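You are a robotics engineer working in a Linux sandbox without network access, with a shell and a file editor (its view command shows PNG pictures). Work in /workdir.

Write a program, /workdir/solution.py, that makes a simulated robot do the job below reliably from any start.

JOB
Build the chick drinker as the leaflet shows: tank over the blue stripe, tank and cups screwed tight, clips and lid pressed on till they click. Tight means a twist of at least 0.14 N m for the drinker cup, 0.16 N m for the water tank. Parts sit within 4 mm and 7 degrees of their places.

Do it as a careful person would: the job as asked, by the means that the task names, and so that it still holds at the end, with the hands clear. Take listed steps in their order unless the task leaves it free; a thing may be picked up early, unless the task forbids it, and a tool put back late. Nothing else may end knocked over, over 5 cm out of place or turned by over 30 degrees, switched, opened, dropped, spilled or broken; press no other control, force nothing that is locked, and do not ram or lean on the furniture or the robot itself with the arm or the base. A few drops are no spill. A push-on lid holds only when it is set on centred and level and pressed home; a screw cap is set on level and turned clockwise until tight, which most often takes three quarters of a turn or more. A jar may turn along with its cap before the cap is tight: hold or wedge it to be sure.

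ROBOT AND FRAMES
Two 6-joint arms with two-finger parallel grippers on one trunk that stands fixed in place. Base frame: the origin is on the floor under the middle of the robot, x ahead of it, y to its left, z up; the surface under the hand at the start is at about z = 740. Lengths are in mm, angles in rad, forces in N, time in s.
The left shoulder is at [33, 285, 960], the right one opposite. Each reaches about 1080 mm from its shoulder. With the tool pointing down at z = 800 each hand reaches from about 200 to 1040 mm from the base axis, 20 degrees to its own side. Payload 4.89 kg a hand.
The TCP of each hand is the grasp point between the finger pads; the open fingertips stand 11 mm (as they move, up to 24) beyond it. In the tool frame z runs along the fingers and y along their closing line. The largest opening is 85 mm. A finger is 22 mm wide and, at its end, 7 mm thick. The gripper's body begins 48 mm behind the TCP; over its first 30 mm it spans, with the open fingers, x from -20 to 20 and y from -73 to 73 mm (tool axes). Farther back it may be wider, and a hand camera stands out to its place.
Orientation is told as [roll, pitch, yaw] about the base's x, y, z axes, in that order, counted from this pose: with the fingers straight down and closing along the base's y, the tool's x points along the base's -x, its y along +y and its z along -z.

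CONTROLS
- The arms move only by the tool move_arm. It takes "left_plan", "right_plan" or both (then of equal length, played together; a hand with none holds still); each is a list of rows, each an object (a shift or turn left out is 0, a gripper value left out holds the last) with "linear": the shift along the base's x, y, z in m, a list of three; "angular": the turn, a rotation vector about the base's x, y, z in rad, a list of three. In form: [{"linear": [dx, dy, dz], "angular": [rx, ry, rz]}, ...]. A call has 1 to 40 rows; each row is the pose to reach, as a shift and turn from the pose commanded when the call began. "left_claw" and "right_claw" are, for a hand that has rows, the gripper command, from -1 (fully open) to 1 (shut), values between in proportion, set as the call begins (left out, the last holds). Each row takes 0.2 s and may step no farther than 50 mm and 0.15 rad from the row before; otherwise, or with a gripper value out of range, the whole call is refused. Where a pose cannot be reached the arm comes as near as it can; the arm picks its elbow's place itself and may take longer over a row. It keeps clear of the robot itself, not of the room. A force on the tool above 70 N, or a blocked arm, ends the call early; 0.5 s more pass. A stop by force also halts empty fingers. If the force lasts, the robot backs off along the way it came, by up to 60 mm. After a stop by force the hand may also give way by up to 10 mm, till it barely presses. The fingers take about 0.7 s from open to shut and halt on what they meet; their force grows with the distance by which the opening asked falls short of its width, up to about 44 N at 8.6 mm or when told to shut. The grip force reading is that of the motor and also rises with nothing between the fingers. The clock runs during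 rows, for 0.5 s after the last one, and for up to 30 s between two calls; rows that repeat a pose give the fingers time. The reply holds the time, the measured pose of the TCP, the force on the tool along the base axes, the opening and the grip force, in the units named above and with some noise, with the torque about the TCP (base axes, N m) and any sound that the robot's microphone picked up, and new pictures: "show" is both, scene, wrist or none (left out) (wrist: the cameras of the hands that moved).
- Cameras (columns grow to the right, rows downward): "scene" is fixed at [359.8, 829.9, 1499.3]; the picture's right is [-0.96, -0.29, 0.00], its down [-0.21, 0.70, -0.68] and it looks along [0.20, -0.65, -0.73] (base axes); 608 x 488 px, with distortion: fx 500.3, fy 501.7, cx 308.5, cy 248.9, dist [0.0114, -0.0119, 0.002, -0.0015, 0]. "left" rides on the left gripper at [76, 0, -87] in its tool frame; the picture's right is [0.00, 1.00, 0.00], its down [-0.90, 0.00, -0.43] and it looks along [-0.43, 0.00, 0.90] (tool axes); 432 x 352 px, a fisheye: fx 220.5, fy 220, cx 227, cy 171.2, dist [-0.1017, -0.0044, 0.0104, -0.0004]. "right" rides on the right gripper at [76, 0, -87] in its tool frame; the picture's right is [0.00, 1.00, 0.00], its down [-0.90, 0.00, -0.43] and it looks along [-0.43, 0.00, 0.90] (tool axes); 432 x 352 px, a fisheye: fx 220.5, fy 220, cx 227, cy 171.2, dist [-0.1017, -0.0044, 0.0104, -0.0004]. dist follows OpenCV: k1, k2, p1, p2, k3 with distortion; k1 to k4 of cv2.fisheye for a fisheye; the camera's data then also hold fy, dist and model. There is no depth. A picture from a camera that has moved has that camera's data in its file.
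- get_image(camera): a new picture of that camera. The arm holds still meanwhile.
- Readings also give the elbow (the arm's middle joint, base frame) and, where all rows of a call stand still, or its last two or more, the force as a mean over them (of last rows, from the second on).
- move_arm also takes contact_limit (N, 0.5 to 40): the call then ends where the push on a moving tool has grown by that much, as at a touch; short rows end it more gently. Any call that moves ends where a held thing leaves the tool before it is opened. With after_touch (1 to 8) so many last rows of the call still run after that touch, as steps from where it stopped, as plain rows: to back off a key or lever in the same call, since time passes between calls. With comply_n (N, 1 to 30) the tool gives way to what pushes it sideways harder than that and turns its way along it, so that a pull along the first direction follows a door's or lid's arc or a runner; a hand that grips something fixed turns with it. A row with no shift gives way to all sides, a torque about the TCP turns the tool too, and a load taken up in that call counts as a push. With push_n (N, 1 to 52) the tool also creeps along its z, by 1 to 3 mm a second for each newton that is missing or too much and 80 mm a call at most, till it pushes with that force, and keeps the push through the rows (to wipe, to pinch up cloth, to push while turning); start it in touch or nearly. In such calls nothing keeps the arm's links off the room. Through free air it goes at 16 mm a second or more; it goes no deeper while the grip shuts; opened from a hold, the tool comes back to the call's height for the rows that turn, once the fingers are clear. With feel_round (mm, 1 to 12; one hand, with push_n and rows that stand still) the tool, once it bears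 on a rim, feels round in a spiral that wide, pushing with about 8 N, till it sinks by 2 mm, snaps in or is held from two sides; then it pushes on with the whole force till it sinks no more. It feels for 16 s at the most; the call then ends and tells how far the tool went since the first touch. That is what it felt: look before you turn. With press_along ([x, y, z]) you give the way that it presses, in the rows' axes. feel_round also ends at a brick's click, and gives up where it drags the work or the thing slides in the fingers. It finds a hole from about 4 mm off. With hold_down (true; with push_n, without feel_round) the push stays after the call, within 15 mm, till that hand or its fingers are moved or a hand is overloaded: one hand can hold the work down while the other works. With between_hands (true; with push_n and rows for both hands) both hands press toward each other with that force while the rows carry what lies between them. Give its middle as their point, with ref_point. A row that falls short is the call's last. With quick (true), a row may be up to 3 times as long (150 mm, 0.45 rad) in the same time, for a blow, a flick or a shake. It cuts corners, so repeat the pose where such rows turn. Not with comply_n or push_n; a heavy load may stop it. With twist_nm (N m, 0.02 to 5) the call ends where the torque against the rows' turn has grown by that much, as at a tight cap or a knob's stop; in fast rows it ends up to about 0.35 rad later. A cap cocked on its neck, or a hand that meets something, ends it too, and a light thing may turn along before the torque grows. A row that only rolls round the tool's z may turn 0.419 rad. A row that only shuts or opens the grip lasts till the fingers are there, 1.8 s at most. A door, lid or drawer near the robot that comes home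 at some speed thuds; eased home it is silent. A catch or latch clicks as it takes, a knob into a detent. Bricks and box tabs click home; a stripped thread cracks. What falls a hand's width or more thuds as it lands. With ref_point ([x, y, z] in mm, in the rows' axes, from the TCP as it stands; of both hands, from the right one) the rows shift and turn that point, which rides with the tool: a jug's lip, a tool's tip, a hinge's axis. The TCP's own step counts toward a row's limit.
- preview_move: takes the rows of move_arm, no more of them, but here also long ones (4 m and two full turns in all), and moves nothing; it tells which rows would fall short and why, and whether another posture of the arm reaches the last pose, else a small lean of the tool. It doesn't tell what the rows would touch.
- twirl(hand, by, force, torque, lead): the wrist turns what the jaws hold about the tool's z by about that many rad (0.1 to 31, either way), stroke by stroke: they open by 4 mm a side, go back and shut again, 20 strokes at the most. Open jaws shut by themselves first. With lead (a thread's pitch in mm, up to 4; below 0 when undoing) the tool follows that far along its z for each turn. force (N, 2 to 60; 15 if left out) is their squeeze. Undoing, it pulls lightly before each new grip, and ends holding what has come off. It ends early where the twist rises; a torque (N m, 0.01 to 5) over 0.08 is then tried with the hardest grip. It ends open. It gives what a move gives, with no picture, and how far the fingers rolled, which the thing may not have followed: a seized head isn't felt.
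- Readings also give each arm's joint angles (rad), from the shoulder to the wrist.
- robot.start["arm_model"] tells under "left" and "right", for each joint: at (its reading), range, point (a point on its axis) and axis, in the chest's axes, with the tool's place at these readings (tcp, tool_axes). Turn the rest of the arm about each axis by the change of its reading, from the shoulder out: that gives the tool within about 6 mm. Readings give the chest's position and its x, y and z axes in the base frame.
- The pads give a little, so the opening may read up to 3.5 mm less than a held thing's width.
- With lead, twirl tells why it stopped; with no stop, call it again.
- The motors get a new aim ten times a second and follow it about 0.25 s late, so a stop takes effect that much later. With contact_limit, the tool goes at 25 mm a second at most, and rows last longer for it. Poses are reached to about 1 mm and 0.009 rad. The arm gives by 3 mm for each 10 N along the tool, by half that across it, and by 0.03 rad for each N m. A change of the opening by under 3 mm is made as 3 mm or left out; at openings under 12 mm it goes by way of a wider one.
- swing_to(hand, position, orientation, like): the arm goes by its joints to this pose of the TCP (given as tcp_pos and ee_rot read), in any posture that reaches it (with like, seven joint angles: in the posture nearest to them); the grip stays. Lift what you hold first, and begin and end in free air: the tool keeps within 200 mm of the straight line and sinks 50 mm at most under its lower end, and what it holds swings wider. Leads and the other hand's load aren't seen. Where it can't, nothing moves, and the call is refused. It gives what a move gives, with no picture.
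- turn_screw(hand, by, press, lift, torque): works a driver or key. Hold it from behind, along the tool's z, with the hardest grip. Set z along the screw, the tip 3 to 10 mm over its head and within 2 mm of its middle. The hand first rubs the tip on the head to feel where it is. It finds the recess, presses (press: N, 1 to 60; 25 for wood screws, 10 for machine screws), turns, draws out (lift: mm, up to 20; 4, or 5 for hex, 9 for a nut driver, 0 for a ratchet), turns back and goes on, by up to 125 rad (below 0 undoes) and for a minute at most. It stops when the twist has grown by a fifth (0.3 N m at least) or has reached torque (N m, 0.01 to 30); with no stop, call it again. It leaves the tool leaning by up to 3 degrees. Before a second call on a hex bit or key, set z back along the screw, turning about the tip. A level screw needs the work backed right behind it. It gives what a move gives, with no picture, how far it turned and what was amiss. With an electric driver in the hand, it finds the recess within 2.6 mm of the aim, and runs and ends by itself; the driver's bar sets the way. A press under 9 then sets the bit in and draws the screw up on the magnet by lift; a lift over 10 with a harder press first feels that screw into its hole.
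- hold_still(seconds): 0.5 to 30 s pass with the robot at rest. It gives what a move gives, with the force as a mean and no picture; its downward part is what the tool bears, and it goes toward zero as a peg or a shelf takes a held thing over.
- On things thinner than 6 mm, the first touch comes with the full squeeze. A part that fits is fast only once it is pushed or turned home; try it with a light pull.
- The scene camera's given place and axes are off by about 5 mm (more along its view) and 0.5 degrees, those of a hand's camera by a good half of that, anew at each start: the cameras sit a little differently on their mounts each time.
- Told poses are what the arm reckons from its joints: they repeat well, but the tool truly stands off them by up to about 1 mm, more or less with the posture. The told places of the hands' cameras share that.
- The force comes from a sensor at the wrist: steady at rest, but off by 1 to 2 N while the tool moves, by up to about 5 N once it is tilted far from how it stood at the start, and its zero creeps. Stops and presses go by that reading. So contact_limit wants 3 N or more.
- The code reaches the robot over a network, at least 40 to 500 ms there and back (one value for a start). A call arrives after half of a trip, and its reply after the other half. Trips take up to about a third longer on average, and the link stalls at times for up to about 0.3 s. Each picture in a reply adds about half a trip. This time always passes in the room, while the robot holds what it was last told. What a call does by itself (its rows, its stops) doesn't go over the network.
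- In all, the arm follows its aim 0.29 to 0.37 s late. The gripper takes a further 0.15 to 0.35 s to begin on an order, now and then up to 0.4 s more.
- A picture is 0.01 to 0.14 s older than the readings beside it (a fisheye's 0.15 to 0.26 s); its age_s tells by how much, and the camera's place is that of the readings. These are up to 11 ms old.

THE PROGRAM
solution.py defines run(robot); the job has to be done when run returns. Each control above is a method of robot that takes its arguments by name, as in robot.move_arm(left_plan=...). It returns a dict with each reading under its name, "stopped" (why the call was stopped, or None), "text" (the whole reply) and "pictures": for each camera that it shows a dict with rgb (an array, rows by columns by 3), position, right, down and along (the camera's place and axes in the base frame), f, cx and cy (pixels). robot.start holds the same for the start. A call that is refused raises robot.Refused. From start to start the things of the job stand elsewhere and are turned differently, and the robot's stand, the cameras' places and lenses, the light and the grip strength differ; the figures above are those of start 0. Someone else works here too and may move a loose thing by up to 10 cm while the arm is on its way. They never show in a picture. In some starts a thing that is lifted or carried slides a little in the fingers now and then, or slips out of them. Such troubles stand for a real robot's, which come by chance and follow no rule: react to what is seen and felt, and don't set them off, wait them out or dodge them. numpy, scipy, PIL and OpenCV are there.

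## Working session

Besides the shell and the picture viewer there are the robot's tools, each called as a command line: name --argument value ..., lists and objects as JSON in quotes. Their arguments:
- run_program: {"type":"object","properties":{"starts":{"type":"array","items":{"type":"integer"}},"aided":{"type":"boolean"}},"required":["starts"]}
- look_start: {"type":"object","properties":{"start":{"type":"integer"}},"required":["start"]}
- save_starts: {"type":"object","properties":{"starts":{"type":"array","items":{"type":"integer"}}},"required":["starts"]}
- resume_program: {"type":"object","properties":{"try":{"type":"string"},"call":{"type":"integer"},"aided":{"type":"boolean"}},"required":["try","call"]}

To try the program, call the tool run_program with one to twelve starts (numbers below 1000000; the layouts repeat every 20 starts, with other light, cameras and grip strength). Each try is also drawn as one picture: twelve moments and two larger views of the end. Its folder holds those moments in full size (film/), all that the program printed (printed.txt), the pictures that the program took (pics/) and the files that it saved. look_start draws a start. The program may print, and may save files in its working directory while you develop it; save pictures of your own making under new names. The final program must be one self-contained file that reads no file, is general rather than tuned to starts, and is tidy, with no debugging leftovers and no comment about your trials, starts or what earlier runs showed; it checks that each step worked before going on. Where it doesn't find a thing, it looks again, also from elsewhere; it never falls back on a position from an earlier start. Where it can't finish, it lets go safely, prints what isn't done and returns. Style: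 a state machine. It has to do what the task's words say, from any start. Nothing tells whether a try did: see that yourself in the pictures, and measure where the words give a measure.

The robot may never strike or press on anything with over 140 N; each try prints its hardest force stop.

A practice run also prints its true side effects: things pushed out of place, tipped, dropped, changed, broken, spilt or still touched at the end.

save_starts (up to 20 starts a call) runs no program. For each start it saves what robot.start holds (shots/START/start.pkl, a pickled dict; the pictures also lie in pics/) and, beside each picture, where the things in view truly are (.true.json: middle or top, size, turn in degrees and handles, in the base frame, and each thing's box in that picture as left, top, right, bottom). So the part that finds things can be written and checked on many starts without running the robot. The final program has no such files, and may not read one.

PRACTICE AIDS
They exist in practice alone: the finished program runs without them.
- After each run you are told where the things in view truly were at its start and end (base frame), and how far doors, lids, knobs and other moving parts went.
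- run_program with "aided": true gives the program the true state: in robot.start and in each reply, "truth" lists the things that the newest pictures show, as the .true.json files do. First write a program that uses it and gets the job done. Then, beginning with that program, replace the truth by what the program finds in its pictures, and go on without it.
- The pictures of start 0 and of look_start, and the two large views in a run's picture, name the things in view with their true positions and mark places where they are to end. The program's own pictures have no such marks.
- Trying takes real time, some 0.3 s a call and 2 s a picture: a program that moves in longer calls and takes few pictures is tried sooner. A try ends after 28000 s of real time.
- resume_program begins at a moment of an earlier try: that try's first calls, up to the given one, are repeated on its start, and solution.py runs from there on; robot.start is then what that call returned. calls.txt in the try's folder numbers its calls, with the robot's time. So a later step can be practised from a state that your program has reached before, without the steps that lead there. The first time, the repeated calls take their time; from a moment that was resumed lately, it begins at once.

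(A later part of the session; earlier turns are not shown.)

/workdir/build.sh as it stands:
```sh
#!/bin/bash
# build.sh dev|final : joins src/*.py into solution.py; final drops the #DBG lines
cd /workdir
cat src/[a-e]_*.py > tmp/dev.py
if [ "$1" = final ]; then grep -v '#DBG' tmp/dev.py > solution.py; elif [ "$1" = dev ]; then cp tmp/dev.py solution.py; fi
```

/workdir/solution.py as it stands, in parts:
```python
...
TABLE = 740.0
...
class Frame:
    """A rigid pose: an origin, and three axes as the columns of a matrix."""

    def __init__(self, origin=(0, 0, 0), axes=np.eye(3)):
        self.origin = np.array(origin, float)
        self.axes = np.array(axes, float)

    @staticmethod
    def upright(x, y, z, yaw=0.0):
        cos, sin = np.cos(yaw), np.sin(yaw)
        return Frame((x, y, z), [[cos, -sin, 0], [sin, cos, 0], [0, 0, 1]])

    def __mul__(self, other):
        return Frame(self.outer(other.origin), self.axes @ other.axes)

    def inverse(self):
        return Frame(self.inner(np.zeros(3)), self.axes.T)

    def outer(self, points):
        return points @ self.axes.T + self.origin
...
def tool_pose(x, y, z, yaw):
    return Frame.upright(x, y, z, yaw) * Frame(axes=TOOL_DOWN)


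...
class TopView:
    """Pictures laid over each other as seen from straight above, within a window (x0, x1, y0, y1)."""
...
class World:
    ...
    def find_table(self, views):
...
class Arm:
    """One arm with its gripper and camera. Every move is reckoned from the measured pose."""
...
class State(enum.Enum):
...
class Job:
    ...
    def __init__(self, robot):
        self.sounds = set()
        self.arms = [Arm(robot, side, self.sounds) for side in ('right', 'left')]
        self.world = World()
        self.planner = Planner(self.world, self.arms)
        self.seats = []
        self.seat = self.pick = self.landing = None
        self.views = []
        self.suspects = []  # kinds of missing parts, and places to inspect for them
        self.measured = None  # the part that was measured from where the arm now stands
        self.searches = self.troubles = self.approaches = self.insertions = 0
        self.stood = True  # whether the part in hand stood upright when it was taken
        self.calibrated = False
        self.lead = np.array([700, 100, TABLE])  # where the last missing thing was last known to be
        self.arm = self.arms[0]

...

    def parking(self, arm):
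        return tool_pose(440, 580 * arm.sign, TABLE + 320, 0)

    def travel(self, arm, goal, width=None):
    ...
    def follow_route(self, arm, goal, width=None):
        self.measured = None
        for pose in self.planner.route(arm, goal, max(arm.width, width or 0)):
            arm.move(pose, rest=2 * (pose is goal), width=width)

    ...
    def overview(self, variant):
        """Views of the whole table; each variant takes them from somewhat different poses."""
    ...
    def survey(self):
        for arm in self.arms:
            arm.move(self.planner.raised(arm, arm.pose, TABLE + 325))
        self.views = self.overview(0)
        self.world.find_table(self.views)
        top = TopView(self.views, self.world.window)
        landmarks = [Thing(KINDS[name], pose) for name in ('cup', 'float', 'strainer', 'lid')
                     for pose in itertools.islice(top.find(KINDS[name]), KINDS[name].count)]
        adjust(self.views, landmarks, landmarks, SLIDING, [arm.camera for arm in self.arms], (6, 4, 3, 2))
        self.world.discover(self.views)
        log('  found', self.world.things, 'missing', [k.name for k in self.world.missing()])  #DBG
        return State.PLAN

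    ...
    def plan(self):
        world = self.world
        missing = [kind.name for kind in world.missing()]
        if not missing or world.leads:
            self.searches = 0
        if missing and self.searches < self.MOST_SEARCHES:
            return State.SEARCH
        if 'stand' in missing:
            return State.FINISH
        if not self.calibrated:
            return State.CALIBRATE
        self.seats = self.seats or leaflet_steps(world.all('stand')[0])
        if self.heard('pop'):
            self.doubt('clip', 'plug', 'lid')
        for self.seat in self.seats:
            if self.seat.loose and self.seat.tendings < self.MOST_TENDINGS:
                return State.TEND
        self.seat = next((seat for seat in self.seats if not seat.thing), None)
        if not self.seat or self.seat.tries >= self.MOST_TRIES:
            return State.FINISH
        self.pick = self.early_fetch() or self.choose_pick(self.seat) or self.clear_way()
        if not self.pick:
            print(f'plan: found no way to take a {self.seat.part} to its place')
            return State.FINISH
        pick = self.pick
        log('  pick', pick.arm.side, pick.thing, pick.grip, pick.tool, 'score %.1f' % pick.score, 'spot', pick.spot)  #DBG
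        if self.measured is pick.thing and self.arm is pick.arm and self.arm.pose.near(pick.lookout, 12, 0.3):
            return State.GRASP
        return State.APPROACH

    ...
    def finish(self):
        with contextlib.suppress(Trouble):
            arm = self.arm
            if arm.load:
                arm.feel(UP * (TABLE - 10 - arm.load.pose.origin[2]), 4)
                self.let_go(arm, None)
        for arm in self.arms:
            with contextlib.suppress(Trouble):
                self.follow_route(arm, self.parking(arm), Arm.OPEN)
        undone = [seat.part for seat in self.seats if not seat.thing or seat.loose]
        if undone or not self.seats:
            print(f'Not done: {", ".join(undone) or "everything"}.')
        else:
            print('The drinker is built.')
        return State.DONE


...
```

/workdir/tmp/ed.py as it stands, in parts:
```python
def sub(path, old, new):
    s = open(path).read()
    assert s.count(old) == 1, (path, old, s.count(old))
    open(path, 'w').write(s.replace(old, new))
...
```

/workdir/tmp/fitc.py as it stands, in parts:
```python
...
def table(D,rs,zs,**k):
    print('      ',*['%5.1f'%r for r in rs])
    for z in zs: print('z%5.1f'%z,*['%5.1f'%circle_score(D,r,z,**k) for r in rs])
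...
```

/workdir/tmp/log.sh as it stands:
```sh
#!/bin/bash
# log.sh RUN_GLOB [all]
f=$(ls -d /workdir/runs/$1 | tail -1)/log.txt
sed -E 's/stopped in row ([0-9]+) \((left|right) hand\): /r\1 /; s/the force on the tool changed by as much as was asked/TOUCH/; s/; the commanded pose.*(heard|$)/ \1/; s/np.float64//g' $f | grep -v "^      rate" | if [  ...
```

```bash
cd /workdir; for s in 53 56; do echo == $s; tmp/log.sh 032_start$s all | grep -B14 -A14 "did not shut" | cut -c1-210; done
```

```text
== 53
PLAN plug
  pick left plug<806.3 604.0 740.0 y3.056 t0.000> Grip(width=24, tips=5, along=10, turn=0.0) <796.3 604.9 768.3 y-0.085 t-0.000> score 40.2 spot None
APPROACH plug
    #182 361s l <795.8 604.9 892.2 y-0.084 t-0.005> w37.5 F [ 0.1 -0.5  0.1] T [0.09 0.02 0.01]  
    #183 362s l <796.1 605.1 835.7 y-0.086 t-0.007> w37.5 F [ 0.2 -0.3  0. ] T [0.05 0.05 0.01]  
    #184 picture [-0.24 -0.98 -0.26]
  truth plug<806.1 604.8 740.0 y3.011 t0.000> off [-0.87 -1.15  0.  ] yaw 173.0 tilt 0
PLAN plug
  pick left plug<806.1 604.8 740.0 y3.011 t0.000> Grip(width=24, tips=5, along=10, turn=0.0) <796.2 606.2 768.3 y-0.131 t-0.000> score 41.2 spot None
GRASP plug
    #185 364s l <796.3 605.9 810.1 y-0.126 t-0.006> w37.5 F [-0.1  0.1  0.4] T [-0.01  0.02  0.  ]  
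    #186 366s l <796.8 606.1 769.1 y-0.126 t-0.006> w37.5 F [-0.2  0.2  0.3] T [-0.03 -0.01  0.02] {'contact_limit': 8} 
    #187 368s l <796.8 606.1 769.0 y-0.126 t-0.006> w0.0 F [-0.2 -0.1  0.4] T [ 0.02 -0.01  0.03]  
    #188 370s l <796.8 606.1 769.1 y-0.126 t-0.006> w38.0 F [-0.2  0.2  0.5] T [-0.03 -0.02  0.02]  
TROUBLE the jaws did not shut on the plug
RECOVER plug
    #189 371s l <796.6 605.9 836.5 y-0.126 t-0.006> w38.0 F [-0.1  0.1 -0.3] T [ 0.01  0.02 -0.01]  
PLAN plug
SEARCH plug
    #190 373s l <796.9 606.2 1030.5 y-0.126 t-0.007> w85.1 F [-0.1  0.1 -0.2] T [ 0.   -0.01 -0.02]  
    #191 378s l <837.3 650.0 1029.6 y-2.183 t-0.006> w85.1 F [-0.3  0.2  0. ] T [-0.03 -0.02  0.  ]  
    #192 picture [-0.58 -1.12 -0.53]
    #193 382s l <751.6 610.1 1030.1 y-0.103 t-0.000> w85.1 F [ 0.4  0.1 -0.1] T [-0.01  0.08 -0.01]  
    #194 picture [-0.15 -0.95 -0.3 ]
    #195 387s l <828.1 554.4 1030.1 y1.974 t-0.005> w85.1 F [ 0.   0.5 -0.2] T [-0.09  0.02  0.01]  
    #196 picture [-0.83 -0.37 -0.52]
      places 0.92 [855. 646. 753.] 0.13 [442. 828. 753.] 0.11 [422. 591. 753.] -0.10 [425. 543. 753.]
  truths [('plug', [858.0, 647.0, 752.0], 172.0, 0)] suspects [('plug', array([855.48, 645.83, 752.91])), ('plug', array([442.25, 827.97, 753.18])), ('plug', array([422.49, 590.65, 752.79]))]
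INSPECT plug
== 56
    #101 209s l <685.5 208.2 1059.6 y-1.576 t-0.000> w58.9 F [-0.7 -0.1 -0.2] T [ 0.   -0.12  0.  ]  
    #102 213s l <439.2 579.8 1060.4 y0.005 t-0.003> w58.9 F [-0.5 -0.2  0.3] T [ 0.03 -0.08  0.  ]  
    #103 217s r <399.7 203.3 1060.2 y0.136 t-0.004> w59.2 F [ 0.1 -0.4  0.1] T [0.06 0.01 0.  ]  
    #104 220s r <400.6 203.2 834.0 y0.136 t-0.005> w59.2 F [0.4 0.  0. ] T [0.   0.06 0.02]  
    #105 picture [-0.44 -0.2   0.25]
  truth clip<400.8 203.8 740.0 y0.141 t0.000> off [ 0.78 -0.22  0.5 ] yaw -171.0 tilt 0
PLAN clip
  pick right clip<400.8 203.8 740.0 y0.141 t0.000> Grip(width=45, tips=5, along=0.0, turn=0.0) <400.8 203.8 766.0 y0.141 t-0.000> score 37.1 spot None
GRASP clip
    #106 221s r <400.6 203.4 808.0 y0.145 t-0.005> w59.2 F [ 0.5 -0.1  0.4] T [0.02 0.08 0.  ]  
    #107 223s r <400.7 203.3 808.0 y0.136 t-0.005> w59.2 F [ 0.5 -0.3  0.2] T [0.06 0.08 0.  ]  
    #108 225s r <400.9 204.4 766.3 y0.136 t-0.005> w59.2 F [ 0.3  0.  -0.1] T [0.02 0.06 0.01] {'contact_limit': 8} 
    #109 227s r <400.9 204.4 766.3 y0.136 t-0.005> w0.0 F [0.6 0.  0.1] T [0.01 0.1  0.01]  
    #110 229s r <400.9 204.4 766.3 y0.136 t-0.005> w58.9 F [ 0.5 -0.1  0. ] T [0.03 0.07 0.02]  
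TROUBLE the jaws did not shut on the clip
RECOVER clip
    #111 230s r <400.8 204.5 834.0 y0.136 t-0.005> w58.9 F [ 0.5  0.1 -0.5] T [-0.02  0.09 -0.02]  
PLAN clip
SEARCH clip
    #112 232s r <400.7 204.4 1060.1 y0.136 t-0.007> w58.9 F [ 0.2  0.  -0.6] T [-0.01  0.03 -0.02]  
    #113 237s r <440.3 -579.5 1059.7 y0.005 t-0.009> w58.9 F [ 0.1  0.4 -0.4] T [-0.07  0.02 -0.01]  
    #114 241s l <413.3 257.6 1060.4 y-1.787 t-0.004> w85.1 F [0.2 0.3 0. ] T [-0.05  0.02  0.02]  
    #115 242s l <412.4 257.2 1029.9 y-1.786 t-0.004> w85.1 F [-1.4 -0.1  0.6] T [ 0.   -0.24 -0.01]  
    #116 picture [-0.23 -0.89 -0.45]
    #117 247s l <348.2 188.3 1030.4 y0.288 t-0.002> w85.1 F [0.  0.  0.3] T [-0.01 -0.01  0.01]  
    #118 picture [-0.04 -0.85 -0.7 ]
    #119 252s l <440.6 165.4 1029.6 y2.379 t-0.003> w85.1 F [-0.4  0.6 -0.1] T [-0.11 -0.09  0.01]  
    #120 picture [-0.41 -0.91 -0.25]
      places 0.87 [366. 149. 753.] -0.20 [687.  80. 788.] -0.25 [654.  68. 838.] -0.26 [645.  78. 848.]
```

```bash
cd /workdir; tmp/log.sh 032_start56 | tail -32 | cut -c1-200
```

```text
RELEASE strainer
  truth strainer<684.8 249.5 934.0 y0.782 t0.000> off [-0.25 -1.54 -0.  ] yaw 161.0 tilt 0
  confirm 1.64 colour 0.85 [ 0.16  0.06 -0.  ]
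PLAN strainer
  pick left lid<739.2 465.1 740.0 y-0.000 t0.000> Grip(width=18, tips=14.5, along=0.0, turn=0.0) <739.2 465.1 778.1 y-1.309 t-0.000> score 45.2 spot None
APPROACH lid
  truth lid<739.0 464.4 740.0 y-0.000 t0.000> off [ 0.01 -1.61  0.  ] yaw -153.0 tilt 0
PLAN lid
  pick left lid<739.0 464.4 740.0 y-0.000 t0.000> Grip(width=18, tips=14.5, along=0.0, turn=0.0) <739.0 464.4 778.1 y-1.309 t-0.000> score 45.3 spot None
GRASP lid
ALIGN lid
  held 0.89 slide -0.1 (0.89)
  stand 0.66 <684.5 127.2 740.0 y-1.574 t0.000> [0.03 0.59 0.  ]
  truth lid<695.1 211.3 1028.0 y0.002 t0.006> off [ 0.12 -1.8  -0.04] yaw -152.0 tilt 1
  truth stand<684.5 127.2 740.0 y-1.574 t0.000> off [-0.47 -2.8  -0.  ] yaw -90.0 tilt 0
INSERT lid
  short 0.3 aside [ 0.24 -0.04 -1.27]
PRESS lid
RELEASE lid
PLAN lid
TEND plug
  stand 0.72 <683.8 126.9 740.0 y-1.567 t0.000> [ 0.46 -0.26  0.  ]
  truth stand<683.8 126.9 740.0 y-1.567 t0.000> off [-1.21 -3.06 -0.  ] yaw -90.0 tilt 0
  tend left lean 0.00 short -1.9 [ 1.93  0.28 -0.03] True
PLAN plug
TEND plug
  route 1.18 130 [<436.0 116.7 887.6 y-1.559 t-0.000>, <533.1 333.2 887.6 y-1.665 t-0.000>]
  stand 0.80 <684.6 129.3 740.0 y-1.573 t0.000> [1.78 2.34 0.  ]
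  truth stand<684.6 129.3 740.0 y-1.573 t0.000> off [-0.44 -0.73 -0.  ] yaw -90.0 tilt 0
  tend left lean 0.25 short -1.9 [-2.09  0.05 -0.62] True
PLAN plug
FINISH None
```

```bash
cd /workdir; grep -l "heard.*pop" runs/*/log.txt; echo; for f in $(grep -l "heard.*pop" runs/*/log.txt | tail -6); do echo == $f; grep -B5 -A2 "heard.*pop" $f | cut -c1-330 | head -24; done; grep -l "SCREW tank" runs/*/log.txt | wc -l
```

```text
runs/008_start0/log.txt
runs/010_start0/log.txt
runs/017_start1/log.txt
runs/017_start2/log.txt
runs/022_start48/log.txt
runs/022_start49/log.txt
runs/024_start48/log.txt
runs/025_start48/log.txt
runs/026_start48/log.txt

== runs/017_start2/log.txt
GRASP cup
    #169 290s l <684.3 -75.9 821.5 y-1.572 t0.005> w64.0 F [ 0.8 -0.8  0.2] T [0.11 0.12 0.01]  
    #170 292s l <684.0 -74.8 822.8 y-1.570 t0.005> w64.0 F [ 0.8 -0.4  0.6] T [0.07 0.11 0.02]  
    #171 294s l <684.0 -75.4 779.8 y-1.564 t0.008> w64.0 F [ 0.3 -0.2 -0.2] T [0.04 0.06 0.01] {'contact_limit': 8} 
    #172 296s l <684.2 -75.3 779.8 y-1.562 t0.009> w48.8 F [ 0.4 -0.8 -0.2] T [0.12 0.06 0.01]  
    #173 298s l <683.8 -75.2 848.0 y-1.571 t0.005> w48.8 F [ 0.2  0.1 -1.1] T [-0.01  0.03 -0.01]   heard: pop, pop
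ALIGN cup
    #174 299s l <684.0 -75.2 919.7 y-1.571 t0.005> w48.8 F [ 1.1 -0.3 -0.6] T [ 0.05  0.15 -0.01]  
== runs/022_start48/log.txt
  truth tank<769.9 186.6 871.7 y-2.079 t0.000> off [ 0.94  1.59 -0.33] yaw -97.0 tilt 0
  truth stand<736.6 82.9 740.0 y-1.561 t0.000> off [-0.43  0.94 -0.  ] yaw -89.0 tilt 0
INSERT tank
    #416 1061s l <734.9 204.9 1011.1 y-0.508 t-0.002> w54.5 F [ 0.2 -0.3 -0.1] T [0.05 0.01 0.03]  
    #417 1062s l <735.1 204.9 971.6 y-0.515 t-0.002> w54.0 F [-0.6  0.5 -0.3] T [-0.07 -0.1   0.04]  
    #418 1064s l <734.7 205.1 963.3 y-0.515 t-0.002> w54.0 F [-0.3  0.4  0.8] T [-0.03 -0.1   0.04] {'contact_limit': 4} stopped in row 7 (left hand): the force on the tool changed by as much as was asked; the commanded pose now lies on the row's line heard: pop
  short 0.6 aside [ 0.34  0.13 -5.57]
SCREW tank
== runs/022_start49/log.txt
    #501 1251s l <836.2 202.2 976.9 y-0.524 t-0.012> w53.3 F [-0.7  1.3 23.6] T [ 0.08  0.02 -0.01]  
    #502 1252s l <835.7 202.2 968.0 y-0.522 t-0.005> w53.3 F [ 0.3  1.5 32.9] T [ 0.24 -0.06  0.04]  
    #503 1254s l <835.3 201.7 966.4 y-0.522 t-0.003> w53.3 F [1.7 2.  0.4] T [ 0.09 -0.33  0.05] {'contact_limit': 4} stopped in row 3 (left hand): the force on the tool changed by as much as was asked; the commanded pose now lies on the row's line
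  short 12.5 aside [ -0.4    0.22 -17.55]
    #504 1255s l <835.1 201.7 966.4 y-0.522 t-0.003> w53.3 F [3.9 3.  6.6] T [ 0.23 -0.47  0.  ]  
    #505 1256s l <832.5 200.7 1006.7 y-0.522 t-0.019> w53.3 F [ 0.1 -0.2 -0.5] T [ 0.06 -0.02 -0.02]   heard: pop, pop
ALIGN tank
    #506 1257s l <832.7 200.7 1010.4 y-0.522 t-0.018> w53.3 F [ 0.1 -0.7 -1.1] T [ 0.1  -0.02 -0.04]  
== runs/024_start48/log.txt
    #18 1092s l <733.6 202.2 972.5 y-0.515 t-0.002> w54.5 F [-0.1 -0.3 -0.7] T [ 0.04 -0.04  0.03]  
    #19 1094s l <734.2 202.0 966.7 y-0.515 t-0.004> w54.5 F [-0.2  0.7  1.2] T [-0.12 -0.07  0.02] {'contact_limit': 4} stopped in row 6 (left hand): the force on the tool changed by as much as was asked; the commanded pose now lies on the row's line
    #20 1097s l <733.7 202.0 975.7 y-0.515 t-0.002> w54.5 F [-0.2  0.8 -1.6] T [-0.13 -0.06  0.02]  
    #21 1098s l <736.8 203.4 972.5 y-0.515 t-0.019> w54.5 F [ 0.   0.3 -0.6] T [-0.06 -0.04  0.05]  
    #22 1099s l <737.3 202.5 972.1 y-0.515 t-0.019> w54.5 F [-0.6  0.8 -0.9] T [-0.11 -0.13  0.03]  
    #23 1101s l <737.1 203.7 964.5 y-0.513 t-0.018> w54.5 F [-1.1  3.6  0.5] T [-0.02 -0.17  0.03] {'contact_limit': 4} stopped in row 7 (left hand): the force on the tool changed by as much as was asked; the commanded pose now lies on the row's line heard: pop
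    #24 1104s l <737.4 202.6 973.7 y-0.515 t-0.019> w54.5 F [ 0.2  1.1 -1.7] T [-0.15  0.02  0.03]   heard: snap
    #25 1105s l <733.7 200.2 972.0 y-0.515 t-0.022> w54.5 F [-0.3 -0.1 -1.1] T [ 0.02 -0.06  0.  ]  
    #26 1106s l <734.8 200.8 972.9 y-0.513 t-0.022> w54.5 F [-0.4 -0.2 -1.7] T [ 0.04 -0.08  0.  ]  
    #27 1108s l <734.8 202.7 964.7 y-0.512 t-0.022> w54.5 F [-0.2  2.6 -0.3] T [-0.01 -0.2   0.04] {'contact_limit': 4} stopped in row 7 (left hand): the force on the tool changed by as much as was asked; the commanded pose now lies on the row's line heard: pop
    #28 1111s l <734.3 200.7 973.8 y-0.513 t-0.021> w54.5 F [-0.3 -0.2 -0.8] T [ 0.02 -0.05  0.02]  
    #29 1112s l <736.7 203.1 972.8 y-0.513 t-0.005> w54.5 F [ 0.  -0.1 -0.5] T [-0.01 -0.03  0.01]  
== runs/025_start48/log.txt
    #3 1066s l <737.1 203.5 972.8 y-0.515 t-0.018> w54.5 F [-0.7 -0.1 -0.2] T [ 0.02 -0.12  0.03]  
    #4 1068s l <736.9 203.6 971.2 y-0.513 t-0.019> w54.5 F [-0.1  0.3 -0.1] T [-0.06 -0.04  0.02] {'contact_limit': 4} stopped in row 3 (left hand): the force on the tool changed by as much as was asked; the commanded pose now lies on the row's line
    #5 1070s l <737.4 204.3 981.6 y-0.515 t-0.018> w54.5 F [-0.4  0.  -1.5] T [ 0.02 -0.09  0.02]  
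    #6 1071s l <733.2 203.9 972.6 y-0.515 t-0.004> w54.5 F [-0.7  0.2 -0.5] T [ 0.04 -0.14  0.03]  
    #7 1073s l <734.6 204.5 972.5 y-0.513 t-0.000> w54.5 F [-0.9 -0.2 -0.5] T [-0.08 -0.04  0.03]  
    #8 1074s l <734.5 202.1 972.3 y-0.513 t-0.024> w54.5 F [-0.7  2.3  0.4] T [ 0.07 -0.08  0.01]   heard: pop, pop
    #9 1076s l <734.5 202.0 972.4 y-0.513 t-0.024> w54.5 F [1.  3.6 0. ] T [ 0.08 -0.02  0.01]   heard: snap
    #10 1077s l <734.6 202.4 973.3 y-0.520 t-0.024> w54.5 F [0.6 4.1 1.3] T [-0.06 -0.15  0.01]  
    #11 1079s l <734.8 201.9 971.4 y-0.519 t-0.025> w54.5 F [ 1.8  2.5 -0.2] T [ 0.06 -0.09  0.04] {'contact_limit': 4} stopped in row 4 (left hand): the force on the tool changed by as much as was asked; the commanded pose now lies on the row's line
    #12 1081s l <733.8 199.7 979.8 y-0.520 t-0.023> w54.5 F [ 1.2 -1.5 -4.4] T [-0.03  0.04  0.02]   heard: pop
    #13 1082s l <734.5 204.9 973.1 y-0.511 t-0.003> w54.5 F [-0.3 -1.1 -2.4] T [-0.13 -0.12  0.01]  
    #14 1084s l <734.5 204.4 972.5 y-0.519 t-0.002> w54.5 F [ 0.  -1.1 -1.4] T [-0.02 -0.09  0.05]  
== runs/026_start48/log.txt
    #6 1072s l <734.5 204.2 972.5 y-0.515 t-0.001> w54.5 F [ 0.8  0.3 -0.2] T [-0.04  0.07  0.02]  
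    #7 1073s l <734.5 204.2 972.6 y-0.515 t-0.001> w54.5 F [ 0.7  0.2 -0.4] T [-0.02  0.05  0.02]  
    #8 1074s l <734.1 201.0 972.4 y-0.515 t-0.021> w54.5 F [ 0.1 -0.6  0. ] T [0.09 0.   0.02]  
    #9 1076s l <733.9 202.0 972.1 y-0.515 t-0.021> w54.5 F [ 0.4 -0.2 -0.4] T [0.05 0.02 0.  ]  
    #10 1077s l <733.9 202.0 971.9 y-0.515 t-0.021> w54.5 F [ 0.  -0.2 -0.1] T [ 0.04 -0.03  0.  ]  
    #11 1079s l <734.0 202.8 964.6 y-0.513 t-0.025> w54.5 F [ 0.6  2.6 -0.3] T [0.04 0.01 0.07] {'contact_limit': 4} stopped in row 7 (left hand): the force on the tool changed by as much as was asked; the commanded pose now lies on the row's line heard: pop
    #12 1082s l <733.8 201.7 973.0 y-0.515 t-0.021> w54.5 F [ 0.6 -0.5 -1.5] T [0.08 0.05 0.02]  
    #13 1083s l <734.1 204.1 972.7 y-0.515 t-0.002> w54.5 F [-0.8 -0.4 -1.1] T [ 0.07 -0.13  0.04]  
--
    #29 1108s l <736.7 202.0 972.4 y-0.515 t-0.031> w54.5 F [-0.5  0.4 -1.1] T [-0.05 -0.09  0.03]  
    #30 1109s l <737.0 201.3 972.2 y-0.515 t-0.031> w54.5 F [-1.   0.2 -0.2] T [-0.04 -0.16  0.03]  
    #31 1110s l <737.1 201.3 972.0 y-0.515 t-0.034> w54.5 F [-0.4  0.6 -0.6] T [-0.09 -0.09  0.03]  
    #32 1113s l <737.2 202.8 964.5 y-0.513 t-0.038> w54.5 F [-0.8  2.9 -0.6] T [ 0.03 -0.03  0.05] {'contact_limit': 4} stopped in row 7 (left hand): the force on the tool changed by as much as was asked; the commanded pose now lies on the row's line
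    #33 1115s l <736.9 199.7 970.2 y-0.513 t-0.036> w54.5 F [-0.2 -4.2 -7.2] T [ 0.2  -0.24  0.03]  
    #34 1116s l <734.3 205.0 974.7 y-0.513 t-0.007> w54.5 F [-0.4 -3.2 -3.9] T [-0.21 -0.19  0.  ]   heard: pop
    #35 1118s l <734.5 204.5 973.1 y-0.522 t-0.004> w54.5 F [ 0.7 -2.1 -1.7] T [-0.17 -0.07  0.04]  
    #36 1119s l <731.1 206.5 971.9 y-0.513 t-0.026> w54.5 F [ 0.1 -2.5 -3.1] T [-0.29 -0.07 -0.02]  
13
```

```bash
cd /workdir; nproc; free -g | head -2; for s in 51 53 54 56; do ls -l --time-style=full-iso runs/032_start$s | awk '{print $7}' | sort | sed -n '2p;$p' | tr '\n' ' '; echo; done; ls runs/032_start56 | grep -v pkl; cat runs/032_start56/printed.txt | head; awk 'length > 105 && !/#DBG/ {print FILENAME": "FNR": "length}' src/*.py; python -m pyflakes --version; python -m pycodestyle --version; df -h /workdir | tail -1
```

```text
2
               total        used        free      shared  buff/cache   available
Mem:               3           0           3           0           0           3
00:00:00.000000000 13:46:57.652854091 
00:00:00.000000000 13:46:07.460856345 
00:00:00.000000000 13:45:40.700857547 
00:00:00.000000000 13:45:54.556856925 
calls.txt
film
film.png
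log.txt
pics
printed.txt
solution.py
grasp: the jaws did not shut on the clip
The drinker is built.
src/b_vision.py: 419: 112
src/b_vision.py: 492: 113
src/c_arm.py: 516: 110
src/d_job.py: 203: 106
src/d_job.py: 212: 108
src/d_job.py: 257: 110
src/d_job.py: 278: 111
/dev/vda        252G  3.1G   79G   4% /
python3.13: No module named pyflakes
python3.13: No module named pycodestyle
```

```bash
cd /workdir; cat tmp/ed.py; cp -r src tmp/src_before_tidy; cat > tmp/e40.py <<'EOF'
from ed import *
# the end pose leaves the drinker in plain view
sub(D, '''    def parking(self, arm):
        return tool_pose(440, 580 * arm.sign, TABLE + 320, 0)
''', '''    @staticmethod
    def parking(arm):
        """Where an arm waits, out of the other one's way."""
        return tool_pose(440, 580 * arm.sign, TABLE + 320, 0)
''')
sub(D, '''                self.follow_route(arm, self.parking(arm), Arm.OPEN)
''', '''                self.follow_route(arm, tool_pose(400, 400 * arm.sign, TABLE + 320, 0), Arm.OPEN)
''')
# no table, no plan
sub(D, '''        world = self.world
        missing = [kind.name for kind in world.missing()]
''', '''        world = self.world
        if not world.table:
            return State.SURVEY
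        missing = [kind.name for kind in world.missing()]
''')
sub(D, '''        self.lead = np.array([700, 100, TABLE])  # where the last missing thing was last known to be
''', '''        self.lead = None  # the place near which missing things are sought first
''')
sub(D, '''        self.views = self.overview(0)
        self.world.find_table(self.views)
        top = TopView(self.views, self.world.window)
''', '''        self.views = self.overview(self.troubles)
        self.world.find_table(self.views)
        self.lead = (self.world.table.low + self.world.table.high) / 2
        top = TopView(self.views, self.world.window)
''')
sub(D, '''        for self.seat in self.seats:
            if self.seat.loose and self.seat.tendings < self.MOST_TENDINGS:
                return State.TEND
        self.seat = next((seat for seat in self.seats if not seat.thing), None)
        if not self.seat or self.seat.tries >= self.MOST_TRIES:
''', '''        loose = [seat for seat in self.seats if seat.loose and seat.tendings < self.MOST_TENDINGS]
        self.seat = next(iter(loose + [seat for seat in self.seats if not seat.thing]), None)
        if loose:
            return State.TEND
        if not self.seat or self.seat.tries >= self.MOST_TRIES:
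''')
EOF
cd tmp && python e40.py && cd .. && ./build.sh final && awk 'length > 100 {print FNR": "length": "$0}' solution.py
```

```text
def sub(path, old, new):
    s = open(path).read()
    assert s.count(old) == 1, (path, old, s.count(old))
    open(path, 'w').write(s.replace(old, new))
def between(path, start, end, new):
    s = open(path).read()
    assert s.count(start) == 1, (start, s.count(start))
    i = s.index(start); j = s.index(end, i + 1)
    open(path, 'w').write(s[:i] + new + s[j:])
A, B, C, D = ['/workdir/src/%s.py' % n for n in ('a_geometry', 'b_vision', 'c_arm', 'd_job')]
104: 103:     return [Frame(middle, turned([angle, 0, 0])) * Frame(-middle) for angle in np.arange(4) * HALF / 2]
212: 104:     """The jaws' gap, the fingertips' height over the foot, their shift along the pads, and the turn."""
377: 104:             pose = min((pose * roll for roll in quarter_rolls(kind.middle)), key=lambda pose: pose.tilt)
634: 102:     """Pictures laid over each other as seen from straight above, within a window (x0, x1, y0, y1)."""
657: 101:             self.layers[colour, z] = self.blend([view.colour(colour) for view in self.views], z, 0.3)
714: 104:                     clear = (places[:, 2] > solid.low[2]) | solid.foot | (thing.held or pose.tilt > 0.4)
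871: 112:         reach = [stand.kind.bounds.flat_distance(stand.pose.inner(points)) for stand in self.world.all('stand')]
877: 105:         scores = np.array([cv2.GaussianBlur(top.blend(self.images, z, -1), (0, 0), 1.6) for z in levels])
878: 102:         cells = np.array([np.dstack([top.x, top.y, np.full(top.x.shape, TABLE + z)]) for z in levels])
918: 102:         sizes = np.array([3 + reach / 6, np.minimum(0.3, 12 / norm(reach * (1 - np.eye(3)), axis=1))])
934: 104:             starts = [self.best([self.posed(place, turned(UP * yaw) @ turned(posture)) for yaw in yaws])
941: 104:             adjust(self.views, [part], [part, *self.world.things], TUMBLED, reaches=(4, 3, 2, 1.5, 1.5))
943: 113:             parts.append(Thing(self.kind, self.best([Frame.upright(*place[:2], TABLE, yaw) for yaw in yaws])[1]))
1075: 102:             score = agreement([view], thing, self.things) + 0.3 * presence([view], thing, self.things)
1148: 103:         balls = np.c_[[wrist, (wrist + end) / 2, *np.linspace(end, elbow, 7)], [62, 48, 62] + [52] * 6]
1202: 103:         reply = self.play(self.pose, [self.pose] * 2, push_n=8, feel_round=3, press_along=way.tolist())
1371: 103:         return Frame.upright(0, 0, 0, grip.turn) * pads * tool_pose(0, 0, fingertip(grip.width) - 7, 0)
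1384: 102:         return Pick(score, arm, thing, grip, tool, path[-1]) if gap > least and failures < 2 else None
1394: 101:         turns, floor = (0, HALF) if thing.kind.period else thing.kind.turns, max(thing.lowest, TABLE)
1436: 101:         """The best way to bring a part, so held, to its seat, or to poke it there with shut jaws."""
1505: 101:         """Bare places on the table with room for the thing; near ones, in the arms' reach, first."""
1507: 102:         places = np.array(list(itertools.product(range(380, 900, 30), range(-360, 620, 30), [TABLE])))
1508: 102:         gaps = [other.distance(places + 10 * UP) for other in self.world.things if other is not thing]
1584: 103:             wanted = np.array([min([30] + [gap + norm(tool.origin - place) / 8 for place, gap in near])
1593: 102:             if share > routes[-1][0] and (share := min(share, room(*corners, tanks))) > routes[-1][0]:
1600: 110:         return [corner for corner, end in zip(corners, ends) if norm(corner.origin - end.origin) > 3] + [goal]
1765: 102:         for height in (max(entry.origin[2], self.arm.pose.origin[2]), self.landing.lookout.origin[2]):
1769: 105:         """Presses harder and harder, up to the seat's limit, and eases off; tells whether it clicked."""
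1781: 101:         """Looks whether the seat's part is in its place, also from elsewhere; if not, it is lost."""
1814: 106:         adjust(self.views, landmarks, landmarks, SLIDING, [arm.camera for arm in self.arms], (6, 4, 3, 2))
1822: 108:             parts = [thing for thing in world.things if thing.kind.name in ('cup', 'float', 'lid', 'stand')]
1823: 105:             for part in sorted(parts, key=lambda part: norm(part.middle - (600, 200 * arm.sign, TABLE))):
1866: 110:         if self.measured is pick.thing and self.arm is pick.arm and self.arm.pose.near(pick.lookout, 12, 0.3):
1875: 102:         parts.sort(key=lambda part: (part is not self.measured, norm(part.middle - seat.pose.origin)))
1887: 111:         places = np.array([self.seat.pose.origin, *(part.middle for part in self.world.loose(self.seat.part))])
2031: 103:                 arm.move(Frame(thing.pose.origin, (home * thing.offset).axes) * thing.offset.inverse())
2084: 101:         view = self.look_from(arm, self.landing.lookout, 0 if seat.pokes else width + Planner.SPREAD)
2088: 104:         touched = not self.line_up(entry) or arm.feel(way * (seat.depth + 9 * bool(seat.pokes)), 3.5, 1)
```

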